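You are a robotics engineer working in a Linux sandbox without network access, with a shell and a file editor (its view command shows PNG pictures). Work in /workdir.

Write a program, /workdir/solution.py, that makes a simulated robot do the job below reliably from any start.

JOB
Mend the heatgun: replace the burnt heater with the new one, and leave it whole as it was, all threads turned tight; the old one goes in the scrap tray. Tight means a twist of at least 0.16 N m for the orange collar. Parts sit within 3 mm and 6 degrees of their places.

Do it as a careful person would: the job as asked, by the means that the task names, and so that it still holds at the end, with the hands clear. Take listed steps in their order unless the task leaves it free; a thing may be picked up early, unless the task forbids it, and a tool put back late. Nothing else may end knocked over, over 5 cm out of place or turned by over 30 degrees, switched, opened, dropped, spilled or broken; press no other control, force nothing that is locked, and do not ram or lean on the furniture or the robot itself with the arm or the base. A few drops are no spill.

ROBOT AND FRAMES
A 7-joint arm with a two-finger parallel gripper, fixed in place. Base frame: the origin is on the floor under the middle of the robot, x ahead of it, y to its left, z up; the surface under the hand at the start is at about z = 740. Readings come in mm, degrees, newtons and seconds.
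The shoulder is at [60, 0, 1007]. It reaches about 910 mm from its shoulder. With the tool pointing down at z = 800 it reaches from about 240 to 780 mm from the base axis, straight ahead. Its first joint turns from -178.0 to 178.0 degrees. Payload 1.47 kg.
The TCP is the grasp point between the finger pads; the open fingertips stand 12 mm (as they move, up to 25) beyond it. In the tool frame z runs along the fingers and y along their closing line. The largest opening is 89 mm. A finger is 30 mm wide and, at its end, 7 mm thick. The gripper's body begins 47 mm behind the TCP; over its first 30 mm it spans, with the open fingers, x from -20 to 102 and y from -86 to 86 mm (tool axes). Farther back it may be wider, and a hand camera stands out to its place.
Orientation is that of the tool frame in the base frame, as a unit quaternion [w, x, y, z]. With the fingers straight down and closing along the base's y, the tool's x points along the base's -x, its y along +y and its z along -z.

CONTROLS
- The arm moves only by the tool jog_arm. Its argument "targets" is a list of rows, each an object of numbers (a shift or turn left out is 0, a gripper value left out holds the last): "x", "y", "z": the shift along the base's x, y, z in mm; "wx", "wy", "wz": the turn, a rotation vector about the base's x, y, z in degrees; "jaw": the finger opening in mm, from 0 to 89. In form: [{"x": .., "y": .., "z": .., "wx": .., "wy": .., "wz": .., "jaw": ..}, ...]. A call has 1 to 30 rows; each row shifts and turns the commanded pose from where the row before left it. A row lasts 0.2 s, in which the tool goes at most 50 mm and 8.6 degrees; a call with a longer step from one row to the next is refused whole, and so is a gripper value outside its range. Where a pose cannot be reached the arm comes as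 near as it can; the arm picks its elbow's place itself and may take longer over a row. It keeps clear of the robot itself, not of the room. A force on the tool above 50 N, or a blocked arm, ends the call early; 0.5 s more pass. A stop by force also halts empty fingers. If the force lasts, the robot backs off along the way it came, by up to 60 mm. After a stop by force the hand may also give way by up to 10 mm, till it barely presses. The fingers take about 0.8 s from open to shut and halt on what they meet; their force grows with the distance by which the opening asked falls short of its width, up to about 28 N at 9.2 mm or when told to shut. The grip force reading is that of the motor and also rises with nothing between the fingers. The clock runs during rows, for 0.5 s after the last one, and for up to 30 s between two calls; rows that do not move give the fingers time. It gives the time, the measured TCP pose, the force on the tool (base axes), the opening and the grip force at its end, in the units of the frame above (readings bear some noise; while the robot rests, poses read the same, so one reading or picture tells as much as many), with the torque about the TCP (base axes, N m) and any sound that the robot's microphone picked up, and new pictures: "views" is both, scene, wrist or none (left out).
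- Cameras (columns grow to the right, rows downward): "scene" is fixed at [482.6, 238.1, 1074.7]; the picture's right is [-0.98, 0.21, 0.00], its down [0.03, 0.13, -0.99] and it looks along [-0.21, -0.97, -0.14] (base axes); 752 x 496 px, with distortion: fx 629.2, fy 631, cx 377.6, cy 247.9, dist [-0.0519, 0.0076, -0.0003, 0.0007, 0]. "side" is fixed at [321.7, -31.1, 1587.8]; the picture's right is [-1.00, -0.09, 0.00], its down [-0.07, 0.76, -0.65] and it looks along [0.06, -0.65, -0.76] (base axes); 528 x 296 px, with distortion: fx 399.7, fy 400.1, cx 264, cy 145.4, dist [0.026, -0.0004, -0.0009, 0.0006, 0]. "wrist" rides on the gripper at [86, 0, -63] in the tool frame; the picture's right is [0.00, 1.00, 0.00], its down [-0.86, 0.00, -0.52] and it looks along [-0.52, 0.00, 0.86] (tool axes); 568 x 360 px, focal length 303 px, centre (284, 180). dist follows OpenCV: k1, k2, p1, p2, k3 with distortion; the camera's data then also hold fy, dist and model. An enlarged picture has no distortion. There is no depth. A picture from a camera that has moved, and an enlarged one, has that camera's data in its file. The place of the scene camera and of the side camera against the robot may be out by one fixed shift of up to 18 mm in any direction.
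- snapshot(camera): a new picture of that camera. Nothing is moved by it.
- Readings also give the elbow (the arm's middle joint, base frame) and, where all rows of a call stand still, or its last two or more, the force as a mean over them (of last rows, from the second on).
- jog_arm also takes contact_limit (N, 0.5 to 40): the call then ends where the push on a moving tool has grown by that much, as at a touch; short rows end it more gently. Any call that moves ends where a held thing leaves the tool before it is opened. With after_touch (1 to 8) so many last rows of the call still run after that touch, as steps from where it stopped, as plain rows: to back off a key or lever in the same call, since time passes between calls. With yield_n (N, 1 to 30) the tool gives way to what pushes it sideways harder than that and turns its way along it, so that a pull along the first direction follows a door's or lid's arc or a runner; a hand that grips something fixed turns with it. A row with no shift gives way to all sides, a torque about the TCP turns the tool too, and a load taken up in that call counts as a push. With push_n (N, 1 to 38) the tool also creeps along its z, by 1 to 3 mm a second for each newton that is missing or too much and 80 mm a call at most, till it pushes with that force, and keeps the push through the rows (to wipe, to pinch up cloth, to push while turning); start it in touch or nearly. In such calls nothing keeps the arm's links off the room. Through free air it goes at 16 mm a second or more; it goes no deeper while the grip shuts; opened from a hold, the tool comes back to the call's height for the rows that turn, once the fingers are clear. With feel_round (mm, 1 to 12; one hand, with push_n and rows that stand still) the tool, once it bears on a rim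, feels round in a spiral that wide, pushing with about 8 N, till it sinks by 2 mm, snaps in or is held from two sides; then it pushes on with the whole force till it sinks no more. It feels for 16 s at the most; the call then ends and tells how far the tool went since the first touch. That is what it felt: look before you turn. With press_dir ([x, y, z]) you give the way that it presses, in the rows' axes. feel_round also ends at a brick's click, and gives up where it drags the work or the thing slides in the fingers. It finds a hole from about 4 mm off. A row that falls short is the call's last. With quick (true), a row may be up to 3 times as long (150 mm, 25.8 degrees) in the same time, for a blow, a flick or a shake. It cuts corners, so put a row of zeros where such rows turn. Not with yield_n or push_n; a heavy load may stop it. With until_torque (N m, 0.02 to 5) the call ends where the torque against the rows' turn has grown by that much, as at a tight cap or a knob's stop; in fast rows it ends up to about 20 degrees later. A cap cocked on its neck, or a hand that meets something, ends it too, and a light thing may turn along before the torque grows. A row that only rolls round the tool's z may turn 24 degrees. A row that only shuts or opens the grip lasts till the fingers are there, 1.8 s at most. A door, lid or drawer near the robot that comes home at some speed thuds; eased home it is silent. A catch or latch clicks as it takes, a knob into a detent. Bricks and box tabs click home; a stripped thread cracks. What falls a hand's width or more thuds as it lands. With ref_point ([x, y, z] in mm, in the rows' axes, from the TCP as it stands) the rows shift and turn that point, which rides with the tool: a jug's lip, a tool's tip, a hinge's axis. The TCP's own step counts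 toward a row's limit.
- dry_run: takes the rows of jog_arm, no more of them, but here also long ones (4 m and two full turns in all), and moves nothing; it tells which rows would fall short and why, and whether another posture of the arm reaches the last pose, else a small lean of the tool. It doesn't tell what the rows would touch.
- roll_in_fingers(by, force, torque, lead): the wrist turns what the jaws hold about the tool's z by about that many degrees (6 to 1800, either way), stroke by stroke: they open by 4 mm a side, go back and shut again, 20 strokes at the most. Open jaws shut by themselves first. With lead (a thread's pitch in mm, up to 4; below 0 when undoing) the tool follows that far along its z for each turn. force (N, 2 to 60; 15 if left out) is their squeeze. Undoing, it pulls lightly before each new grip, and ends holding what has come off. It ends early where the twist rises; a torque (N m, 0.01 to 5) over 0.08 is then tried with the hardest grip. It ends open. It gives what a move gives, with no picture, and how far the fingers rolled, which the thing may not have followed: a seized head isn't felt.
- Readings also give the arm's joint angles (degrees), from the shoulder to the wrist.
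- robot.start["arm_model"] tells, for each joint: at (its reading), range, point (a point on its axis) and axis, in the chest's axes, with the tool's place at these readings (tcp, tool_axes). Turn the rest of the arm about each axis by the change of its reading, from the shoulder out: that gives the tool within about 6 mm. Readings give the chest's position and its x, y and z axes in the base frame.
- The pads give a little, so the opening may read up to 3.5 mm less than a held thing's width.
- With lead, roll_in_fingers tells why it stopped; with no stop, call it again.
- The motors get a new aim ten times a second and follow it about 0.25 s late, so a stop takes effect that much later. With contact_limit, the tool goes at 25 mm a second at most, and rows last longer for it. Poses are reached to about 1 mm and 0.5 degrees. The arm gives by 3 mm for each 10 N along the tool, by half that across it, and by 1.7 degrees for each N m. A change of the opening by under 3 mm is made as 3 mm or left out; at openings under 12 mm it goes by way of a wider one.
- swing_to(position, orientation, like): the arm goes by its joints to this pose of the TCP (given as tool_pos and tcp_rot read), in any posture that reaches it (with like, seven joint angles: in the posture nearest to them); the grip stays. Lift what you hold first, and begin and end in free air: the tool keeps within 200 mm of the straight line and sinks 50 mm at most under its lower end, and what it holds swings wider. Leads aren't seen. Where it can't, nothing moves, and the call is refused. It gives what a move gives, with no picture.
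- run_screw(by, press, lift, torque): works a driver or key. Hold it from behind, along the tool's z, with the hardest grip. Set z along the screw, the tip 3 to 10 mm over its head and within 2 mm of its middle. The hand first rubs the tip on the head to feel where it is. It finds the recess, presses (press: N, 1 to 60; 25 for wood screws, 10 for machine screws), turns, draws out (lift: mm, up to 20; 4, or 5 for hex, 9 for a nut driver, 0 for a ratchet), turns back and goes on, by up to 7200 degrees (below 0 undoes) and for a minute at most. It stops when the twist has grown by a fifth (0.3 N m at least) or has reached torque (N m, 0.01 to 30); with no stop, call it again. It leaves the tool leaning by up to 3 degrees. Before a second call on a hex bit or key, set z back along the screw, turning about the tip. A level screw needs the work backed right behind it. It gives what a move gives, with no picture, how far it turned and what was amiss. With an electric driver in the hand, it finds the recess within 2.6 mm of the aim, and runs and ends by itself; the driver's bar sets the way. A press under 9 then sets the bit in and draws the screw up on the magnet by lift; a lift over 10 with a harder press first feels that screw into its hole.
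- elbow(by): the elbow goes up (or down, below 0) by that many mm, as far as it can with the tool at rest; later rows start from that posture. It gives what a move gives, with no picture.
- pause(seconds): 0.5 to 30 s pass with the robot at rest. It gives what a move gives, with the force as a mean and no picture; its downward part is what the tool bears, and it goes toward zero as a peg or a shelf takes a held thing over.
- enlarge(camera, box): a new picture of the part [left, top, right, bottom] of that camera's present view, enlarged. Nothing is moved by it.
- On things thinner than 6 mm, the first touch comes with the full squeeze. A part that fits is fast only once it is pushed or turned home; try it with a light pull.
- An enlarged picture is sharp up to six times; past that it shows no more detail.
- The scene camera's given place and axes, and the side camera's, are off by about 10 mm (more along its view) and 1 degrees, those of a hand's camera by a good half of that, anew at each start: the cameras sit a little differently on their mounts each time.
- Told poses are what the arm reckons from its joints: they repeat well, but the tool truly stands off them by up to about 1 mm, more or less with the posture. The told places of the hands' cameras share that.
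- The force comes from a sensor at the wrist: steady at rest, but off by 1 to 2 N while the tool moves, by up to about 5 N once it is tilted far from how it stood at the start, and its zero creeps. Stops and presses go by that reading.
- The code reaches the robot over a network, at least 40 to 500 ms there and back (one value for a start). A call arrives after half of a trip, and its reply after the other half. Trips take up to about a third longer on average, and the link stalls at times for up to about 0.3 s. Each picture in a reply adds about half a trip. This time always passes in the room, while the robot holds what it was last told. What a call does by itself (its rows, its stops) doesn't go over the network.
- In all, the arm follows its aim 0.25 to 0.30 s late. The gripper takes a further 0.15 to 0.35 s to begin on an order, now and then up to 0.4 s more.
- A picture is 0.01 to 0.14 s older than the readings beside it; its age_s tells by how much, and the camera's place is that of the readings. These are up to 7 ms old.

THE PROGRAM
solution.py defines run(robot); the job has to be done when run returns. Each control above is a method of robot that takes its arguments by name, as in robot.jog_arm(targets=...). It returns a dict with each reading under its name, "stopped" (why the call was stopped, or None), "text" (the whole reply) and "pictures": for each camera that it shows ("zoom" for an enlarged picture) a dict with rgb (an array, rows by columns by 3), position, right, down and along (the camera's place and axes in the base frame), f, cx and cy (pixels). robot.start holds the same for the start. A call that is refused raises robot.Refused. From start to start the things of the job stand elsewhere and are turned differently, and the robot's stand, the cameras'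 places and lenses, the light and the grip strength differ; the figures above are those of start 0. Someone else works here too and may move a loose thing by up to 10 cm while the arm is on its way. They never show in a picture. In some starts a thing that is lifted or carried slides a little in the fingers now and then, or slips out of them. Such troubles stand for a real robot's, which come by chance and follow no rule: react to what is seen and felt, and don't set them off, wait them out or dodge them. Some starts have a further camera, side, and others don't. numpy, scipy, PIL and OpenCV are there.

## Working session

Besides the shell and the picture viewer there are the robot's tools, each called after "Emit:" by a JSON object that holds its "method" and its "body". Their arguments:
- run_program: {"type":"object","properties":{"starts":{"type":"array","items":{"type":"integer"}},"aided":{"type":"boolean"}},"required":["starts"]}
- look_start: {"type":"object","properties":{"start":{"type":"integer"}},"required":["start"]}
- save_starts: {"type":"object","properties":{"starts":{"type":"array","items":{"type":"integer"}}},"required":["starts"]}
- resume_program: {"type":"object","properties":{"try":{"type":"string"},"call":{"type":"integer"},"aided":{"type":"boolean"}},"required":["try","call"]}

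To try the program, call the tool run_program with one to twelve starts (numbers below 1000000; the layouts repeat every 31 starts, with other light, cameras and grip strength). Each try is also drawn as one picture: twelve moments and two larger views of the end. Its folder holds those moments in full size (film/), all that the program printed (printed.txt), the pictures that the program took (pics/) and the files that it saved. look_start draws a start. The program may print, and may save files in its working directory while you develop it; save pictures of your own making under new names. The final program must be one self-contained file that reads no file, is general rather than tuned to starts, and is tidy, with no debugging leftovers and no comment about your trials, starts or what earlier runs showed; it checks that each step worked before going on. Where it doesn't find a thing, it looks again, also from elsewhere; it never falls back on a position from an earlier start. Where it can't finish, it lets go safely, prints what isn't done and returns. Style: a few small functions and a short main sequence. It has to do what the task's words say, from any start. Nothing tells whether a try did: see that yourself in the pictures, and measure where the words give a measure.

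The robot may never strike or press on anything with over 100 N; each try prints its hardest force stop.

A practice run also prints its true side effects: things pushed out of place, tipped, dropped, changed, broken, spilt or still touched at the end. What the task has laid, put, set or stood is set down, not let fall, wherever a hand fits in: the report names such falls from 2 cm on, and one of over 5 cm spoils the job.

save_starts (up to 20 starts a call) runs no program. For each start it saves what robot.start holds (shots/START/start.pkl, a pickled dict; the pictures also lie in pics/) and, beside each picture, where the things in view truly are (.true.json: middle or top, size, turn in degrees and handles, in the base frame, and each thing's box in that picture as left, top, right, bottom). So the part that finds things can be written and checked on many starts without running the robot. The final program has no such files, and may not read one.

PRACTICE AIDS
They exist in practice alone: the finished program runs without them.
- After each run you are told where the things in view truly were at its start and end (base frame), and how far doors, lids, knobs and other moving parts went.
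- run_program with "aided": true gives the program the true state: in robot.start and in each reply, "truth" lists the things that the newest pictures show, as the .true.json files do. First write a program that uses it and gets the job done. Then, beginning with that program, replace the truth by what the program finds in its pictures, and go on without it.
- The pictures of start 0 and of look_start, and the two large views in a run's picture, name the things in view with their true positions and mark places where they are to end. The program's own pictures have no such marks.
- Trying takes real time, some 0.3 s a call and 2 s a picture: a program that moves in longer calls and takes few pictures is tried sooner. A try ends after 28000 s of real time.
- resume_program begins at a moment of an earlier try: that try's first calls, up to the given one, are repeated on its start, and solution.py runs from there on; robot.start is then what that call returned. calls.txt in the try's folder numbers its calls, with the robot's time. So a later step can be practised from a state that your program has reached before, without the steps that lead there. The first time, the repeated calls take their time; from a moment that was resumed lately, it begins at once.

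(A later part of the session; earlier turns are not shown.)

```bash
cd /workdir && cat src/e_steps.py
```

```text
# ---------------------------------------------------------------- the collar

def collar_pose(job, turn, back=8):
    R = aim(job.arm.bearing(job.gun) + turn, SIDE)
    return at(job.gun, SOCKET + 10.5) - back * R[:, 2], R


def stroke(job, start, end, rise=(0, 0), **guards):
    """Swing the hand round the gun's axis; gives the turn at which it stopped."""
    count = int(abs(end - start) / 7.6) + 1
    poses = [collar_pose(job, turn) for turn in np.linspace(start, end, count + 1)[1:]]
    job.arm.follow([(p + z * UP, R) for (p, R), z in zip(poses, np.linspace(*rise, count))], **guards)
    return wrap(facing(job.arm.R) - job.arm.bearing(job.gun))


def collar_height(job):
    """The height of the collar, as seen from beside the gun."""
    sideways = level(job.arm.bearing(job.gun) + 90)
    pose, score = fit(job.look(job.gun, 50), COLLAR, Pose(job.gun - 6 * UP, UP), [sideways, UP])
    if score < MATCH:
        raise Trouble("the collar is not on the gun")
    return pose.foot[2]


def reach_collar(job):
    arm = job.arm
    p, R = collar_pose(job, 0, 95)
    arm.travel(p + 20 * UP, R, jaw=74)
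    job.tight = job.tight or collar_height(job)
    if not arm.move(collar_pose(job, 0)[0], step=5, contact_limit=8):
        raise Trouble("the fingers met the gun beside the collar")


def leave_collar(job, turn):
    job.arm.jaw(74)
    stroke(job, turn, 0)
    job.arm.go(collar_pose(job, 0, 95)[0] + 20 * UP, step=15)


def grip_collar(job, jaw=0):
    if abs(job.arm.jaw(jaw) - COLLAR.width) > 3.5:
        raise Trouble("the fingers did not close on the collar")


def unscrew_collar(job):
    """Turn the collar, a quarter turn at a time, till it lifts freely."""
    reach_collar(job)
    turn = 0
    for _ in range(30):
        turn = stroke(job, turn, -45)
        grip_collar(job)
        if not holds_fast(job):
            return leave_collar(job, turn)
        turn = stroke(job, turn, 45, (0, 0.5))
        job.arm.jaw(74)
    raise Trouble("the collar does not come loose")


def twist(job, turn):
    """Turn the collar on by single degrees till the twist is firm; gives the twist and the hand's turn."""
    arm = job.arm
    turn = stroke(job, turn, 15)
    rest = arm.torque[2]
    grip_collar(job)
    rest = max(rest, arm.torque[2])
    for _ in range(12):
        turn = stroke(job, turn, turn - 1)
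        if arm.torque[2] - rest > FIRM:
            break
    return arm.torque[2] - rest, turn


def tighten_collar(job):
    """Run the collar down with a light grip, which slips before the thread is strained, and make it tight."""
    arm = job.arm
    reach_collar(job)
    turn = 0
    for _ in range(36):
        turn = stroke(job, turn, 45)
        grip_collar(job, COLLAR.width - 5)
        turn = stroke(job, turn, -45, (-1, -1.5), until_torque=0.55)
        stopped, loaded = arm.stopped, arm.torque[2]
        arm.jaw(74)
        if stopped or loaded - arm.torque[2] > 0.15:
            torque, turn = twist(job, turn)
            if torque > FIRM:
                leave_collar(job, turn)
                if collar_height(job) > job.tight + 2.5:
                    unscrew_collar(job)
                    raise Trouble("the collar jammed before it was down")
                return print(f"The collar is tight: {torque:.2f} N m.")
            arm.jaw(74)
    raise Trouble("the collar does not get tight")


# ---------------------------------------------------------------- the steps

def find_the_work(job):
    job.gun = find_gun(job)
    calibrate(job)
    map_bench(job)
    find(job, NEW)


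def lift_off(job):
    """Ease the held part loose in small steps, so that it does not wedge, and draw it up clear of the gun."""
    arm, part = job.arm, job.held
    top = arm.p + (SOCKET + 85 - part.seat) * UP
    for _ in range(7):
        arm.move(arm.p + 2 * UP)
    if not arm.move(top, step=5, contact_limit=8):
        lower(job, part.seat, 4)
        let_go(job)
        raise Trouble(f"the {part.name} does not come off")


def take_off(job, part):
    take_upright(job, part, seated(job, part).foot)
    lift_off(job)
    set_aside(job)


def strip_gun(job):
    """Undo the collar and stand all that covers the heater on the bench."""
    part = outermost(job)[0]
    if job.bars is None:
        job.bars = grille(job)
    if part is BARREL:
        unscrew_collar(job)
    while (part := outermost(job)[0]) is not OLD:
        if part in (None, NEW):
            raise Trouble("the parts on the gun are not made out")
        take_off(job, part)


def pull_old_heater(job):
    arm = job.arm
    take_upright(job, OLD, seated(job, OLD).foot - 4 * UP)
    set_hold(job, seated(job, OLD))
    start = arm.tcp[2]
    while arm.tcp[2] < start + 6 and arm.p[2] < start + 36 and arm.move(arm.p + 3 * UP):
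        pass
    arm.move(arm.tcp)
    if holds_fast(job):
        let_go(job)
        raise Trouble("the burnt heater is still in its socket")
    lift_off(job)
    del job.places["gun"]


def lay_in_tray(job):
    """Lay the held part in the scrap tray, once the tray is seen to be still under it."""
    for _ in range(3):
        target = bring(job, ways_down(job, find_tray(job)), 55)
        floor = job.heights() == TABLE + 4
        if (floor & seen_as(job, job.look(), ["wood"])).sum() < 0.1 * floor.sum():
            return set_down(job, target)
    raise Trouble("the scrap tray is not where it was")


def scrap_old_heater(job):
    if outermost(job)[0] is OLD:
        pull_old_heater(job)
    for _ in range(3):
        if job.held:
            lay_in_tray(job)
        find_tray(job)
        pose = find(job, OLD)
        if cv2.pointPolygonTest(job.tray, middle(OLD, pose)[:2].tolist(), True) > 8:
            return
        pick_up(job, OLD, pose)
    raise Trouble("the burnt heater does not stay in the tray")


def plug_in(job):
    """Stand the new heater in the socket's mouth. There it sinks under a push; on the rim it does not."""
    arm = job.arm
    fetch(job, NEW)
    over_gun(job, job.gun, 12)
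    for mouth in around(job, job.gun, 2)[:11]:
        check_hold(job)
        arm.settle(tool_for(job, Pose(mouth + 6 * UP, UP), arm.R)[0])
        lower(job, SOCKET, 2, 12)
        press(job, 4)
        touch = arm.tcp[2]
        press(job, 13)
        if arm.tcp[2] < touch - 1.6:
            return let_go(job)
        arm.move(arm.p + 8 * UP)
    raise Trouble("the new heater does not enter the socket")


def push_home(job):
    """Press the new heater till it snaps home. If it stands cocked, a grip at right angles sets it straight."""
    arm = job.arm
    for turn in (0, 90, 0, -90):
        arm.travel(job.gun + 135 * UP, aim(arm.bearing(job.gun) + turn, TOP))
        take_upright(job, NEW, seated(job, NEW).foot + 5 * UP, 28)
        snapped, fast = press(job, 38), holds_fast(job)
        arm.settle(at(job.gun, arm.tcp[2]))
        let_go(job)
        if snapped and fast:
            return print("The new heater has snapped home.")
    if not fast:
        raise Trouble("the new heater is not fast")


def fit_new_heater(job):
    if outermost(job)[0] is not NEW:
        plug_in(job)
        if outermost(job)[0] is not NEW:
            raise Trouble("the new heater is not on the gun")
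    push_home(job)


def put_on(job, part, under):
    """Fetch a part and lower it onto the gun, first over the top that is seen there and then along the axis."""
    fetch(job, part)
    entry = at(under.foot, SOCKET + (58 if part is SPACER else 38))
    over_gun(job, entry, SOCKET + 87 - entry[2])
    feel_down(job, entry, 4, 3, 0)
    feel_down(job, seated(job, part).foot, 7, 8 if part is BARREL else 5, 10)
    let_go(job)


def turn_barrel_back(job):
    """Turn the loose barrel, which the collar may have dragged along, till its grille stands as it did."""
    arm = job.arm
    for _ in range(6):
        off = wrap(2 * (job.bars - grille(job))) / 2
        if abs(off) < 2.5:
            return
        take_upright(job, BARREL, job.gun)
        arm.move(arm.p, spin(np.clip(off, -30, 30) * UP) @ arm.R)
        let_go(job)
        if outermost(job)[0] is not BARREL:
            raise Trouble("the barrel no longer sits on the gun")
    print("Not done: turn the barrel's grille back as it stood.")


def cover_heater(job):
    """Put the sleeve, the spacer and the barrel back; each is seen to sit before the next one follows."""
    for _ in range(6):
        top, pose = outermost(job)
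        if top is BARREL:
            return turn_barrel_back(job)
        if top is SPACER:
            take_off(job, SPACER)
        elif top is NEW:
            put_on(job, STACK if STACK.name in job.places else SLEEVE, pose)
        elif top in (SLEEVE, STACK):
            put_on(job, SPACER if top is SLEEVE else BARREL, pose)
    raise Trouble("the parts do not sit on the gun as they should")


STEPS = [("find the gun", find_the_work),
         ("take the collar, the barrel, the spacer and the sleeve off", strip_gun),
         ("put the burnt heater in the scrap tray", scrap_old_heater),
         ("fit the new heater", fit_new_heater),
         ("put the sleeve, the spacer and the barrel back", cover_heater),
         ("tighten the collar", tighten_collar)]


def look_for_fallen(job, part, point):
    view = job.overlook(point, 480)
    if not spot(job, part, view, point) and part is STACK:
        spot(job, SLEEVE, view, point)


def free_hand(job):
    """After a mishap: back away and look the bench over; set aside what is held, or see where it fell."""
    arm, part = job.arm, job.held
    lost = part and arm.jaw(0) < EMPTY
    if lost or not part:
        job.held = None
        arm.open()
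    elif at_gun(job):
        lift_off(job)
    arm.rise()
    if lost:
        look_for_fallen(job, part, held_pose(job).foot)
    if job.held:
        map_bench(job)
        set_aside(job)


def persevere(job, step):
    """Do a step, with a few fresh tries; False if it stays undone."""
    for tries in range(6):
        try:
            if tries:
                free_hand(job)
            if tries < 5:
                step(job)
                return True
        except (Trouble, job.robot.Refused) as trouble:
            print(f"Trouble: {trouble}.")
    return False


def back_off(job):
    """Take the hand clear; whatever it still holds is first lowered till it bears."""
    try:
        if job.held:
            lower(job, TABLE, 3)
            let_go(job)
        job.arm.rise()
    except (Trouble, job.robot.Refused) as trouble:
        print(f"Trouble: {trouble}.")


def run(robot):
    job, left = Job(robot), list(STEPS)
    while left and persevere(job, left[0][1]):
        left.pop(0)
    back_off(job)
    print(f"Not done: {'; '.join(name for name, _ in left)}." if left else "The heatgun is mended.")
```

```bash
cd /workdir && cat src/a_arm.py; cat src/d_handle.py
```

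```text
"""Mend the heatgun: swap its burnt heater for the new one and screw it together again.

Lengths are in mm, angles in degrees, all in the base frame. A part is a solid of
revolution, and its pose is the middle of its foot and the direction of its axis.
"""
from collections import namedtuple

import cv2
import numpy as np
from scipy.optimize import least_squares, minimize
from scipy.spatial.transform import Rotation

UP = np.array([0.0, 0.0, 1.0])
FLAT = np.eye(3)[:2]
TABLE = 740.0
SOCKET = TABLE + 88     # face of the gun's socket
HIGH = TABLE + 275      # height at which the hand travels
TOP, SIDE = 10, 68      # lean of the hand when it works from above and from the side
MAST = 108              # bearing beyond which the robot's own mast is in the arm's way
FIRM = 0.35             # N m: the twist that the collar is given, well over the 0.16 asked
EMPTY = 4               # shut fingers that read less than this hold nothing
TRAY_RIM = TABLE + 30
# the gun's plate, clamps and handle: from, to (along the handle), half width, height
GUN_BLOCKS = [(-52, 150, 45, 5), (-42, 0, 10, 32), (98, 122, 27, 32), (0, 150, 18, 68)]
CAMERA = np.array([86.0, 0.0, -63.0])
CAMERA_AXES = np.array([[0, 1, 0], [-0.856, 0, -0.517], [-0.517, 0, 0.856]]).T


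class Trouble(Exception):
    """A step did not work out."""


# ---------------------------------------------------------------- geometry

def spin(vector):
    return Rotation.from_rotvec(vector, degrees=True).as_matrix()


def unit(vector):
    return vector / np.linalg.norm(vector)


def level(heading):
    return spin(heading * UP)[:, 0]


def heading_of(vector):
    return np.degrees(np.arctan2(vector[1], vector[0]))


def wrap(angle):
    return (angle + 180) % 360 - 180


def at(point, z):
    return np.array([point[0], point[1], z])


def aim(heading, lean=0.0):
    """Tool axes with the fingers leaning toward a heading and the camera on that side."""
    return spin(heading * UP) @ spin([0, -lean, 0]) @ np.diag([1.0, -1.0, -1.0])


def facing(R):
    """The heading of the hand, as `aim` takes it."""
    return heading_of(R[:, 1]) + 90


def fingertip(opening):
    """How far the fingers end beyond the TCP; they swing on parallel links."""
    return np.sqrt(55 ** 2 - (opening / 2 - 9) ** 2) - 30


# ---------------------------------------------------------------- the arm

class Arm:
    """The robot's controls, with the commanded pose (p, R) kept track of."""

    def __init__(self, robot):
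        self.robot = robot
        self.shoulder = np.add(robot.start["chest position"], robot.start["arm_model"]["point"][1])
        self.read(robot.start)
        self.p, self.R = self.tcp, self.axes

    def read(self, reply):
        w, x, y, z = reply["tcp_rot"]
        self.tcp, self.axes = np.array(reply["tool_pos"]), Rotation.from_quat([x, y, z, w]).as_matrix()
        self.force, self.torque = np.array(reply["wrist_force"]), np.array(reply["ft_torque"])
        self.width, self.stopped, self.heard = reply["grip_width"], reply["stopped"], reply.get("heard")
        if self.stopped:
            self.p, self.R = self.tcp, self.axes
            if "left the tool" in self.stopped:
                raise Trouble("the part slipped out of the fingers")
        return not self.stopped

    def bearing(self, point):
        return heading_of(point - self.shoulder)

    def radius(self, point):
        return np.linalg.norm((point - self.shoulder)[:2])

    def polar(self, bearing, radius, z):
        return at(self.shoulder + radius * level(bearing), z)

    def reaches(self, p, R):
        """Whether the wrist can stand there, given the lengths of the links, clear of the mast."""
        wrist = p - 247 * R[:, 2]
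        along = (wrist - self.shoulder) @ R[:, 2]
        across = np.linalg.norm(np.cross(wrist - self.shoulder, R[:, 2]))
        return np.hypot(along, across - 76) < 640 and self.radius(wrist) > 300 and self.bearing(wrist) < MAST

    def follow(self, poses, jaw=None, **guards):
        """Jog through the poses, one row each; False if the arm was stopped."""
        rows = []
        for p, R in poses:
            shift = np.round(p - self.p, 1)
            turn = np.round(Rotation.from_matrix(R @ self.R.T).as_rotvec(degrees=True), 1)
            self.p, self.R = self.p + shift, spin(turn) @ self.R
            rows.append(dict(zip(("x", "y", "z", "wx", "wy", "wz"), [*shift.tolist(), *turn.tolist()])))
        if jaw is not None:
            rows[0]["jaw"] = float(jaw)
        return all(self.read(self.robot.jog_arm(targets=rows[i:i + 30], **guards))
                   for i in range(0, len(rows), 30))

    def move(self, p, R=None, step=25, **options):
        """Go straight to a pose; False if the arm was stopped."""
        turn = np.zeros(3) if R is None else Rotation.from_matrix(R @ self.R.T).as_rotvec(degrees=True)
        count = int(max(np.linalg.norm(p - self.p) / step, np.linalg.norm(turn) / 7)) + 1
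        shares = np.arange(1, count + 1) / count
        return self.follow([(self.p + s * (p - self.p), spin(s * turn) @ self.R) for s in shares], **options)

    def go(self, p, R=None, **options):
        """Go straight to a pose through free air."""
        if not self.move(p, R, **options) or np.linalg.norm(self.tcp - p) > 8:
            self.p, self.R = self.tcp, self.axes
            raise Trouble("the arm did not get where it was sent")

    def settle(self, p):
        """Take out what the joints' friction leaves of the way to a point close by."""
        for _ in range(3):
            if np.linalg.norm(p - self.tcp) > 0.5:
                self.move(self.p + 0.8 * (p - self.tcp))

    def jaw(self, opening):
        self.read(self.robot.jog_arm(targets=[{"jaw": float(opening)}, {}, {}]))
        return self.width

    def open(self, by=16):
        self.jaw(min(self.width + by, 89))

    def above(self, p, R):
        """The point at travelling height from which a pose is approached."""
        top = at(p, max(p[2], HIGH))
        while self.radius(top) > 500 and not self.reaches(top, R):
            top = top - 10 * level(self.bearing(top))
        return top

    def rise(self):
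        """Back out of the work and up to travelling height."""
        if self.p[2] < HIGH - 5:
            lift = self.p + min(70, HIGH - self.p[2]) * unit(UP - self.R[:, 2] * (self.R[2, 2] > -0.97))
            self.go(lift, step=15)
            self.go(self.above(lift, self.R))

    def swing(self, p, R):
        """Go by the joints through free air, into the arm's plain elbow-up posture; False if there is no way."""
        x, y, z, w = Rotation.from_matrix(R).as_quat().tolist()
        base = self.bearing(p - 247 * R[:, 2])
        lean = np.degrees(np.arctan2(R[2, 0], -R[2, 2]))
        like = [base, 20, 0, 100, 0, 70 - 1.7 * lean, wrap(base - facing(R))]
        try:
            reply = self.robot.swing_to(position=p.tolist(), orientation=[w, x, y, z], like=[float(q) for q in like])
        except self.robot.Refused:
            return False
        if not self.read(reply):
            raise Trouble("the arm was stopped on its way")
        self.p, self.R = p, R
        return True

    def cross(self, p, R):
        """Go far through free air; where that takes no single swing, the hand leans only once it is there."""
        if not self.swing(p, R):
            self.swing(p, aim(facing(R), 25))
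            self.go(p, R)

    def travel(self, p, R, jaw=None):
        """Go to a pose by way of the travelling height; a hand that keeps its attitude goes straight."""
        plain = R[2, 2] < -0.97 and self.R[2, 2] < -0.97 and R[:, 1] @ self.R[:, 1] > 0.3
        if not plain or np.linalg.norm((p - self.p)[:2]) > 6:
            self.rise()
            (self.go if plain else self.cross)(self.above(p, R), R)
        self.go(p, R, jaw=jaw)


# ---------------------------------------------------------------- taking

def held_pose(job):
    return Pose(job.arm.tcp + job.arm.axes @ job.hold.foot, job.arm.axes @ job.hold.axis)


def set_hold(job, pose):
    arm = job.arm
    job.hold = Pose((pose.foot - arm.tcp) @ arm.axes, pose.axis @ arm.axes)


def close_on(job, part, pose, width):
    """Shut the fingers on a part; they must stop at its width."""
    arm = job.arm
    if abs(arm.jaw(0) - width + 1) > 3.5:
        arm.jaw(min(width + 18, 89))
        raise Trouble(f"the fingers did not close on the {part.name}")
    job.held, job.lain = part, None if standing(pose) else spin(-heading_of(pose.axis) * UP) @ arm.axes
    job.places.pop(part.name, None)
    closing = arm.axes[:, 1]
    set_hold(job, Pose(pose.foot - closing * ((middle(part, pose) - arm.tcp) @ closing), pose.axis))


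def at_gun(job):
    return np.linalg.norm((held_pose(job).foot - job.gun)[:2]) < 20


def let_go(job):
    """Open the fingers; a part that is not on the gun goes on the map."""
    if not at_gun(job):
        job.note(job.held, held_pose(job))
    job.held = None
    job.arm.open()


def see_hold(job, view, part, pose):
    """Whether the fingers are seen to hold this part, in this pose or slid down from it; notes where it is."""
    score = matcher(view, IN_HAND.get(part.name, part), job.arm.tcp, 1.5)
    most = length(part) + (pose.foot - job.arm.tcp) @ pose.axis + 30   # till its top is at the fingertips
    slid = [Pose(pose.foot - slide * pose.axis, pose.axis) for slide in np.arange(max(most, 1))]
    scores = np.array([score(pose) for pose in slid])
    if scores.max() < MATCH:
        return False
    job.held = part
    set_hold(job, slid[scores.argmax()] if scores.argmax() > 3 and scores.max() > 1.12 * scores[0] else pose)
    return True


def check_hold(job):
    """Check that the part is still in the fingers and, if it hangs upright, how far down."""
    part, pose = job.held, held_pose(job)
    if job.arm.width < EMPTY:
        raise Trouble(f"the {part.name} slipped out of the fingers")
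    if standing(pose):
        view = job.look(middle(part, pose), 55)
        if not see_hold(job, view, part, pose) and part is STACK:
            top = Pose(pose.foot + (SPACER.seat - SLEEVE.seat) * pose.axis, pose.axis)
            if see_hold(job, view, SPACER, top) or see_hold(job, view, SLEEVE, pose):
                raise Trouble("the sleeve and the spacer came apart")


def take_upright(job, part, foot, room=18):
    """Come down on a standing part and grip it."""
    arm = job.arm
    arm.go(at(foot, arm.p[2]), jaw=part.width + room)
    if not arm.move(foot + part.grip * UP, step=5, contact_limit=6):
        raise Trouble(f"the fingers met the {part.name} too early")
    arm.settle(foot + part.grip * UP)
    close_on(job, part, Pose(foot, UP), part.width)


def look_again(job, part, pose):
    """The pose of a part on the bench as seen from close by."""
    pose, score = fit(job.look(middle(part, pose), 60), part, pose, FLAT, [] if standing(pose) else [UP])
    if score < 0.8 * MATCH:
        raise Trouble(f"the {part.name} is not where it was")
    return pose


def lying_grasp(job, part, pose, cost, turn, lean, raised):
    """The option of taking a lying part, turned so far from its axis, with the fingertips just clear of the bench."""
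    heading = heading_of(pose.axis) + turn
    R, lengthwise = aim(heading, lean), 45 < abs(turn) < 135
    width = length(part) if lengthwise else part.width
    pad = np.array([[x, 0, fingertip(width) - z] for x in range(-15, 16, 3) for z in range(0, 30, 2)]) @ R.T
    tips = pad[pad[:, 2] < pad[:, 2].min() + 12].mean(axis=0)
    centre = pose.foot + (0.5 if lengthwise else 0.57) * length(part) * pose.axis
    p = at(centre - tips, TABLE + 2.5 + raised - pad[:, 2].min())
    twist = abs(wrap(heading - job.arm.bearing(p)))
    return cost + raised / 2 + twist / 60, p, R, min(width + 18, 89), width, (cost, turn, lean, raised)


ANY_GRASP = [(lean / 20 + abs(skew) / 4 + 2 * (turn % 180 > 0), turn + skew, lean)
             for turn in (0, 90, 180, -90) for skew in (0, -7, 7, -14, 14)[:3 if turn % 180 else 5]
             for lean in range(0, 56, 5)]


def plan_grasp(job, part, pose, upending):
    """The best way to take a lying part, or None; upending, it must be the one that stands it up from the side."""
    grasps = [(0, 0, SIDE - 90 - part.lying[1])] if upending else ANY_GRASP
    return choose(job, [lying_grasp(job, part, pose, *grasp, raised) for grasp in grasps for raised in (0, 4.5)], part)


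def pick_up_standing(job, part, pose):
    arm = job.arm
    plan = choose(job, [(abs(off) / 20, pose.foot + part.grip * UP, aim(arm.bearing(pose.foot) + off, TOP),
                         part.width + 18) for off in range(-90, 91, 15)], part)
    if plan is None:
        raise Trouble(f"the {part.name} cannot be reached")
    arm.travel(pose.foot + max(length(part) + 45, 100) * UP, plan[2], jaw=70)
    take_upright(job, part, look_again(job, part, pose).foot)


def pick_up(job, part, pose, upending=False):
    """Take a part that stands or lies on the bench."""
    if standing(pose):
        return pick_up_standing(job, part, pose)
    arm, plan = job.arm, plan_grasp(job, part, pose, upending)
    if plan is None:
        raise Trouble(f"the {part.name} cannot be reached")
    arm.travel(approach(*plan[1:3]), plan[2], jaw=89)
    pose = look_again(job, part, pose)
    _, p, R, opening, width, (_, turn, _, _) = lying_grasp(job, part, pose, *plan[-1])
    arm.go(approach(p, R), R, jaw=opening)
    if not arm.move(p, step=4, contact_limit=5) and arm.tcp[2] > p[2] + 4:
        raise Trouble(f"the fingers met the {part.name} too early")
    axis = spin((turn - 90 * round(turn / 90)) * UP) @ pose.axis   # the closing fingers square it
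    close_on(job, part, Pose(middle(part, pose) - length(part) / 2 * axis, axis), width)


def fetch(job, part):
    """Get a part from the bench into a grip that holds it foot down; a lying one is laid out anew if need be."""
    arm = job.arm
    for _ in range(3):
        pose = find(job, part)
        if standing(pose) or plan_grasp(job, part, pose, True):
            return pick_up(job, part, pose, True)
        pick_up(job, part, pose)
        spots = [free_spot(job, 85, arm.polar(arm.bearing(job.gun) + turn, 440, TABLE)) for turn in (0, -20, 20)]
        ways = [way for centre in spots for way in ways_down(job, centre, 60) if plan_grasp(job, part, way[1], True)]
        set_down(job, bring(job, ways, 45))
    raise Trouble(f"the {part.name} could not be turned upright")


# ---------------------------------------------------------------- placing

def tool_for(job, target, R):
    """The tool's pose, turned as little from R as may be, that brings the held part to the target pose."""
    axis = R @ job.hold.axis
    turn = np.cross(axis, target.axis)
    R = spin(np.degrees(np.arctan2(np.linalg.norm(turn), axis @ target.axis)) * unit(turn + 1e-9)) @ R
    return target.foot - R @ job.hold.foot, R


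def bring(job, ways, clearance):
    """Carry the held part to above its pose in the best of the ways (cost, pose, R); gives that pose."""
    arm = job.arm
    best = choose(job, [(cost, *tool_for(job, pose, R), arm.width + 16, pose) for cost, pose, R in ways])
    if best is None:
        raise Trouble(f"there is no way to place the {job.held.name}")
    _, p, R, _, target = best
    arm.travel(approach(p + clearance * UP, R), R)
    check_hold(job)
    arm.go(target.foot + clearance * UP - R @ job.hold.foot, step=15)
    return target


def lower(job, z, limit, beyond=30):
    """Lower the held part till it touches, at the height z or so far beyond; gives how far above z it stopped."""
    arm = job.arm
    end = arm.tcp[2] + z - held_pose(job).foot[2]
    if arm.p[2] < end + 12 or arm.move(at(arm.p, end + 10), step=5, contact_limit=limit):
        arm.move(at(arm.p, end - beyond), step=2, contact_limit=limit)
    return arm.tcp[2] - end


def ways_down(job, centre, spread=180):
    """The ways (cost, pose, R) to put the held part down on a point. A heater held upright is laid over."""
    part, ways = job.held, []
    for off in range(-spread, spread + 1, 15):
        cost, heading = abs(off) / 30, job.arm.bearing(centre) + off
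        if job.lain is not None:
            ways.append((cost, lying(part, centre, heading), spin(heading * UP) @ job.lain))
        elif part in (OLD, NEW):
            for lean in (60, 50, 40, 30):
                foot = centre + 33 * level(heading) + 8.5 * np.sin(np.radians(lean)) * UP
                ways.append((cost - lean / 8, Pose(foot, -aim(heading, lean)[:, 2]), aim(heading, TOP + lean)))
        else:
            ways.append((cost, Pose(centre, UP), aim(heading, TOP)))
    return ways


def set_down(job, target):
    """Lower the held part to its target on the bench, and let go once it bears."""
    early = lower(job, target.foot[2], 3, 50)
    if early > (7 if target.axis[2] > 0.99 else 15):
        foot, axis = held_pose(job)
        set_hold(job, Pose(foot - early * UP, axis))   # it may just as well hang lower than it seemed
        raise Trouble(f"the {job.held.name} touches down too early")
    let_go(job)


def set_aside(job):
    """Put the held part on a free place of the bench."""
    arm, ways = job.arm, []
    for rank, (turn, radius) in enumerate(((18, 560), (0, 440), (-20, 440), (20, 440))):
        centre = free_spot(job, 80, arm.polar(arm.bearing(job.gun) + turn, radius, TABLE))
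        ways += [(cost + 4 * rank, pose, R) for cost, pose, R in ways_down(job, centre)]
    set_down(job, bring(job, ways, 45))


def over_gun(job, foot, clearance):
    """Carry the held part to above a point of the gun, foot down."""
    lean, bearing = TOP if job.lain is None else SIDE, job.arm.bearing(foot)
    job.places.pop("gun", None)
    bring(job, [(abs(off), Pose(foot, UP), aim(bearing + off, lean)) for off in range(-45, 46, 15)], clearance)


SEARCH = [(0, 0), (-1.2, 0), (1.2, 0), (0, 1.2), (0, -1.2), (-2.4, 0), (2.4, 0), (1.5, 1.5), (-1.5, -1.5),
          (1.5, -1.5), (-1.5, 1.5), (0, 2.4), (0, -2.4), (-3.6, 0), (3.6, 0), (0, 3.6), (0, -3.6)]


def around(job, point, spacing=1):
    """A point and those close around it, in the order in which they are tried."""
    return point + spacing * np.array(SEARCH) @ spin(job.arm.bearing(point) * UP).T[:2]


def feel_down(job, foot, limit, slack, beyond):
    """Lower the held part till its foot is at a point; where it is stopped short, try a little to each side."""
    arm = job.arm
    for number, point in enumerate(around(job, foot)):
        if number % 6 == 3:
            check_hold(job)
        arm.settle(at(point - arm.axes @ job.hold.foot, arm.tcp[2]))
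        if lower(job, foot[2], limit, beyond) < slack:
            return
        arm.move(arm.p + 3 * UP)
    raise Trouble(f"the {job.held.name} does not go down")


def press(job, force):
    """Push down, giving way sideways, till the push is that hard or something snaps home; True if it snapped."""
    arm = job.arm
    rest, bottom = arm.force, arm.tcp[2] - 14
    for _ in range(30):
        moving = arm.move(arm.p + at(0.3 * (arm.force - rest), -2))
        snapped = "snap" in str(arm.heard)
        if snapped or not moving or arm.force[2] - rest[2] > force or arm.tcp[2] < bottom:
            break
    arm.move(arm.tcp, step=4)
    return snapped


def holds_fast(job):
    """Pull lightly on what the fingers hold till it either resists or follows, and come back."""
    arm = job.arm
    start, height, rest = arm.p, arm.tcp[2], arm.force[2]
    for pull in (3.5, 6, 8.5, 11):
        arm.move(start + pull * UP, step=2)
        follows = arm.tcp[2] > height + 2
        if follows or rest - arm.force[2] > 3:
            break
    arm.move(start, step=2)
    return not follows
```

```bash
cd /workdir && awk '{printf "%s:%s:%s  ", $1,$2,substr($4,1,4)} NR%8==0{print ""}' runs/067_start5030/calls.txt | tail -30; echo; ls runs/067_start5030/pics | tail -30; cat ex/h.py; cat mk.sh; cat sum.sh
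```

```text
225:425.2:snap  226:426.4:swin  227:427.6:jog_  228:428.1:snap  229:428.7:enla  230:431.2:swin  231:432.7:jog_  232:433.1:enla  
233:435.4:jog_  234:436.6:jog_  235:438.6:swin  236:439.7:jog_  237:440.1:snap  238:440.6:enla  239:444.0:swin  240:446.6:jog_  
241:447.0:enla  242:448.4:jog_  243:453.0:jog_  244:455.6:jog_  245:457.8:jog_  246:460.4:jog_  247:465.1:swin  248:467.2:jog_  
249:469.1:jog_  250:471.4:jog_  251:473.9:jog_  252:475.8:jog_  253:477.7:jog_  254:480.3:jog_  255:483.6:swin  256:484.7:jog_  
257:485.0:snap  258:485.6:enla  259:488.2:swin  260:490.7:jog_  261:491.1:enla  262:493.1:jog_  263:497.7:jog_  264:499.9:jog_  
265:501.8:jog_  266:504.5:jog_  267:507.4:swin  268:509.7:jog_  269:511.4:jog_  270:511.8:enla  271:513.9:jog_  272:514.2:enla  
273:515.5:jog_  274:516.6:jog_  275:517.7:jog_  276:519.8:jog_  277:520.9:jog_  278:522.0:jog_  279:523.0:jog_  280:524.1:jog_  
281:525.2:jog_  282:526.3:jog_  283:527.4:jog_  284:528.6:jog_  285:529.7:jog_  286:530.8:jog_  287:532.4:jog_  288:534.3:jog_  
289:536.2:jog_  290:537.9:jog_  291:541.0:swin  292:542.5:jog_  293:542.9:enla  294:544.6:jog_  295:546.3:jog_  296:551.0:jog_  
297:553.2:jog_  298:554.4:jog_  299:555.5:jog_  300:556.8:jog_  301:557.8:jog_  302:559.0:jog_  303:560.1:jog_  304:561.2:jog_  
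305:562.3:jog_  306:563.5:jog_  307:564.6:jog_  308:566.5:jog_  309:567.9:jog_  310:569.2:jog_  311:570.5:jog_  312:572.4:jog_  
313:574.3:jog_  314:576.0:jog_  315:576.4:enla  316:578.7:jog_  317:579.8:jog_  318:582.4:swin  319:584.3:jog_  320:584.6:snap  
321:585.2:enla  322:587.4:swin  323:589.7:jog_  324:590.1:enla  325:592.1:jog_  326:595.6:jog_  327:596.7:jog_  328:597.9:jog_  
329:599.0:jog_  330:601.1:jog_  331:603.0:jog_  332:605.3:jog_  333:608.4:jog_  334:609.5:jog_  335:609.9:enla  336:612.0:jog_  
337:613.1:jog_  338:614.2:jog_  339:616.8:jog_  340:618.9:jog_  341:620.8:jog_  342:623.6:jog_  343:625.7:jog_  344:627.5:jog_  
345:627.9:enla  346:629.8:jog_  347:630.9:jog_  348:633.0:swin  349:634.2:jog_  350:634.6:snap  351:635.2:enla  352:637.3:swin  
353:639.5:jog_  354:639.9:enla  355:641.7:jog_  356:646.2:jog_  357:648.3:jog_  358:650.2:jog_  359:652.5:jog_  360:655.0:jog_  
361:656.1:jog_  362:656.5:enla  363:658.6:jog_  364:659.7:jog_  365:660.8:jog_  366:662.0:jog_  367:664.5:jog_  368:666.6:jog_  
369:667.7:jog_  370:668.9:jog_  371:670.0:jog_  372:672.1:jog_  373:673.6:jog_  374:674.7:jog_  375:675.8:jog_  376:677.0:jog_  
377:678.1:jog_  378:680.1:jog_  379:681.2:jog_  380:683.1:jog_  381:684.3:jog_  382:686.2:jog_  383:688.1:jog_  384:690.0:jog_  
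385:691.5:jog_  386:691.8:enla  387:692.4:enla  388:694.1:jog_  389:698.3:jog_  390:699.5:jog_  391:700.6:jog_  392:702.9:jog_  
393:703.9:jog_  394:705.8:jog_  395:707.6:jog_  396:708.0:enla  397:708.6:enla  398:710.5:jog_  399:711.6:jog_  400:714.8:swin  
401:716.7:jog_  402:721.7:jog_  403:723.8:jog_  404:726.4:jog_  405:729.8:jog_  406:731.7:jog_  407:735.1:jog_  408:737.8:jog_  
409:741.1:jog_  410:743.0:jog_  411:746.5:jog_  412:748.6:jog_  413:751.8:jog_  414:753.8:jog_  415:757.2:jog_  416:759.7:jog_  
417:763.0:jog_  418:765.2:jog_  419:768.6:jog_  420:770.7:jog_  421:774.0:jog_  422:775.9:jog_  423:779.2:jog_  424:781.8:jog_  
425:785.1:jog_  426:787.0:jog_  427:790.3:jog_  428:792.7:jog_  429:796.1:jog_  430:798.0:jog_  431:801.3:jog_  432:804.0:jog_  
433:807.3:jog_  434:809.3:jog_  435:812.7:jog_  436:815.4:jog_  437:818.7:jog_  438:820.9:jog_  439:824.2:jog_  440:826.7:jog_  
441:830.0:jog_  442:832.0:jog_  443:835.3:jog_  444:837.8:jog_  445:841.0:jog_  446:843.0:jog_  447:846.3:jog_  448:849.0:jog_  
449:852.4:jog_  450:854.3:jog_  451:857.0:jog_  452:859.1:jog_  453:860.2:jog_  454:862.6:jog_  455:863.9:jog_  456:866.2:jog_  
457:866.6:enla  458:868.7:jog_  459:870.3:jog_  
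362_zoom.json
362_zoom.png
367_wrist.json
367_wrist.png
368_zoom.json
368_zoom.png
371_zoom.json
371_zoom.png
383_zoom.json
383_zoom.png
394_zoom.json
394_zoom.png
399_wrist.json
399_wrist.png
400_zoom.json
400_zoom.png
403_zoom.json
403_zoom.png
411_zoom.json
411_zoom.png
437_zoom.json
437_zoom.png
438_zoom.json
438_zoom.png
447_zoom.json
447_zoom.png
448_zoom.json
448_zoom.png
512_zoom.json
512_zoom.png


# ======== development harness
import pickle as _pk, traceback as _tb, sys as _sys
np.set_printoptions(precision=1,suppress=True,linewidth=200)
_out=open('out.txt','w'); _S=dict(n=0,truth={},t=0,job=None,pic=0)
def _log(*a): print(*a,file=_out,flush=True)
class _Spy:
    def __init__(s,r): s._r=r; s.start=r.start; s.Refused=r.Refused
    def __getattr__(s,n):
        f=getattr(s._r,n)
        def g(**k):
            _S['n']+=1
            try: r=f(**k)
            except s.Refused as e: _log('   #%d %s REFUSED %s'%(_S['n'],n,e)); raise
            if r.get('truth'):
                _S['now']={t['name']:t for t in r['truth']}; _S['truth'].update(_S['now'])
            if 'time_s' in r:
                _S['t']=r['time_s']; fr=_sys._getframe(1); names=[]
                while fr and len(names)<3:
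                    nm=fr.f_code.co_name
                    if nm not in ('follow','<genexpr>','move','go','w','<lambda>'): names.append(nm)
                    fr=fr.f_back
                _log('   #%d %.0fs %s p%s F%s Tz%.2f w%.1f q%s %s %s %s'%(_S['n'],r['time_s'],'<'.join(names[:2]),np.array(r['tool_pos']),np.array(r['wrist_force']),r['ft_torque'][2],r['grip_width'],str([round(q) for q in r['joint angles']]).replace(' ',''),('STOP '+r['stopped'][:110]) if r['stopped'] else '',('HEARD '+str(r['heard'])) if r.get('heard') else '',r.get('hardest press of base, trunk or arm so far','')))
            return r
        return g
_TN={'new heater':'heater','burnt heater':'burnt heater','collar':'orange collar','sleeve with the spacer':'brown sleeve','barrel with the collar':'steel barrel','sleeve':'brown sleeve','spacer':'blue spacer','barrel':'steel barrel'}
_fit=fit
def fit(view,part,pose,*a,**k):
    p,s=_fit(view,part,pose,*a,**k); t=_S.get('now',{}).get(_TN.get(part.name)); e=''
    if t:
        c=p.foot+t['size'][2]/2*p.axis; e='ERR %s tilt %.1f/%s'%(c-t['centre'],np.degrees(np.arccos(p.axis[2])),t['tilt'])
    im=view.picture['rgb'][:,:,::-1].copy()
    for c,px,n,sp in outline(view,part,p):
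        for q in px[::2]: cv2.circle(im,(int(q[0]*16),int(q[1]*16)),12,(0,255,0),-1,cv2.LINE_AA,4)
    _S['pic']+=1; cv2.imwrite('fit%03d.jpg'%_S['pic'],im)
    _log('  fit%03d #%d %s %s s%.2f foot%s moved%s turn%.1f %s axis%s'%(_S['pic'],_S['n'],_sys._getframe(1).f_code.co_name,part.name,s,p.foot,p.foot-pose.foot,np.degrees(np.arccos(min(1,p.axis@pose.axis))),e,100*p.axis))
    return p,s
_outermost=outermost
def outermost(job):
    r=_outermost(job); _log('  outermost',r[0] and (r[0].name,r[1].foot-job.gun)); return r
_choose=choose
def choose(job,options,without=None):
    b=_choose(job,options,without)
    if len(options)!=2 or _sys._getframe(2).f_code.co_name=='pick_up': _log('  choose',len(options),b and ('%.1f'%b[0],b[1],'head %.0f lean %.0f'%(wrap(heading_of(b[2][:,1])+90-job.arm.bearing(b[1])),np.degrees(np.arctan2(b[2][2,0],-b[2][2,2]))),b[3:5]))
    return b
_T=Trouble.__init__
def _ti(s,*a): _log('TROUBLE',type(s).__name__,*a); _T(s,*a)
Trouble.__init__=_ti
def _wrap(name,f):
    def w(job):
        _S['job']=job; _log('STEP',name,'call',_S['n'],'t',_S['t']); f(job)
        if name.startswith('find'):
            _log('  gun',job.gun,'mount',job.mount,'handle %.0f'%job.handle,'tray',job.tray is not None and job.tray.mean(0))
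            cv2.imwrite('map.png',np.dstack([job.bare*120,np.clip((job.heights()-TABLE)*3,0,255),job.board*.9])[::-1].astype(np.uint8))
        _log('  state',_S['n'],{k:(v['centre'],v['tilt']) for k,v in _S['truth'].items() if 'centre' in v and k!='leaflet'})
    return name,w
STEPS=[_wrap(*s) for s in STEPS]
_run=run
def run(robot):
    try: _run(_Spy(robot))
    except Exception: _log(_tb.format_exc()); print('CRASH',_tb.format_exc()[-300:])

_check_hold=check_hold
def check_hold(job):
    old=job.hold; _check_hold(job); held=held_pose(job)
    t=_S.get('now',{}).get(_TN.get(job.held.name)); e=''
    if t: e='ERR %s tilt %.1f/%s'%(held.foot+t['size'][2]/2*held.axis-t['centre'],np.degrees(np.arccos(held.axis[2])),t['tilt'])
    d=np.linalg.norm(old.foot-job.hold.foot)
    _log('  check_hold','SLID %.0f'%d if d>1 else '',job.held.name,e)
_see_hold=see_hold
def see_hold(job,view,part,pose):
    r=_see_hold(job,view,part,pose); sc=matcher(view,IN_HAND.get(part.name,part),job.arm.tcp,1.5)
    _log('  see_hold',part.name,r if r else 'UNSEEN','%.2f'%sc(held_pose(job)),held_pose(job).foot-pose.foot); return r
cd /workdir; cat src/[a-e]_*.py $1 > solution.py; python3 -m py_compile solution.py
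# sum.sh runs... : what is worth a look in each run
for d in "$@"; do echo "== $d  lowers $(grep -c 'lower<feel_down.*STOP' $d/out.txt)"
grep -h "TROUBLE\|SLID\|UNSEEN\|REFUSED\|thud\|crack\|blocked\|passed its limit\|left the tool\|Traceback${X:+\|$X}" $d/out.txt | sed 's/q\[[-0-9,]*\]//; s/  */ /g' | cut -c1-${W:-170}
done
```

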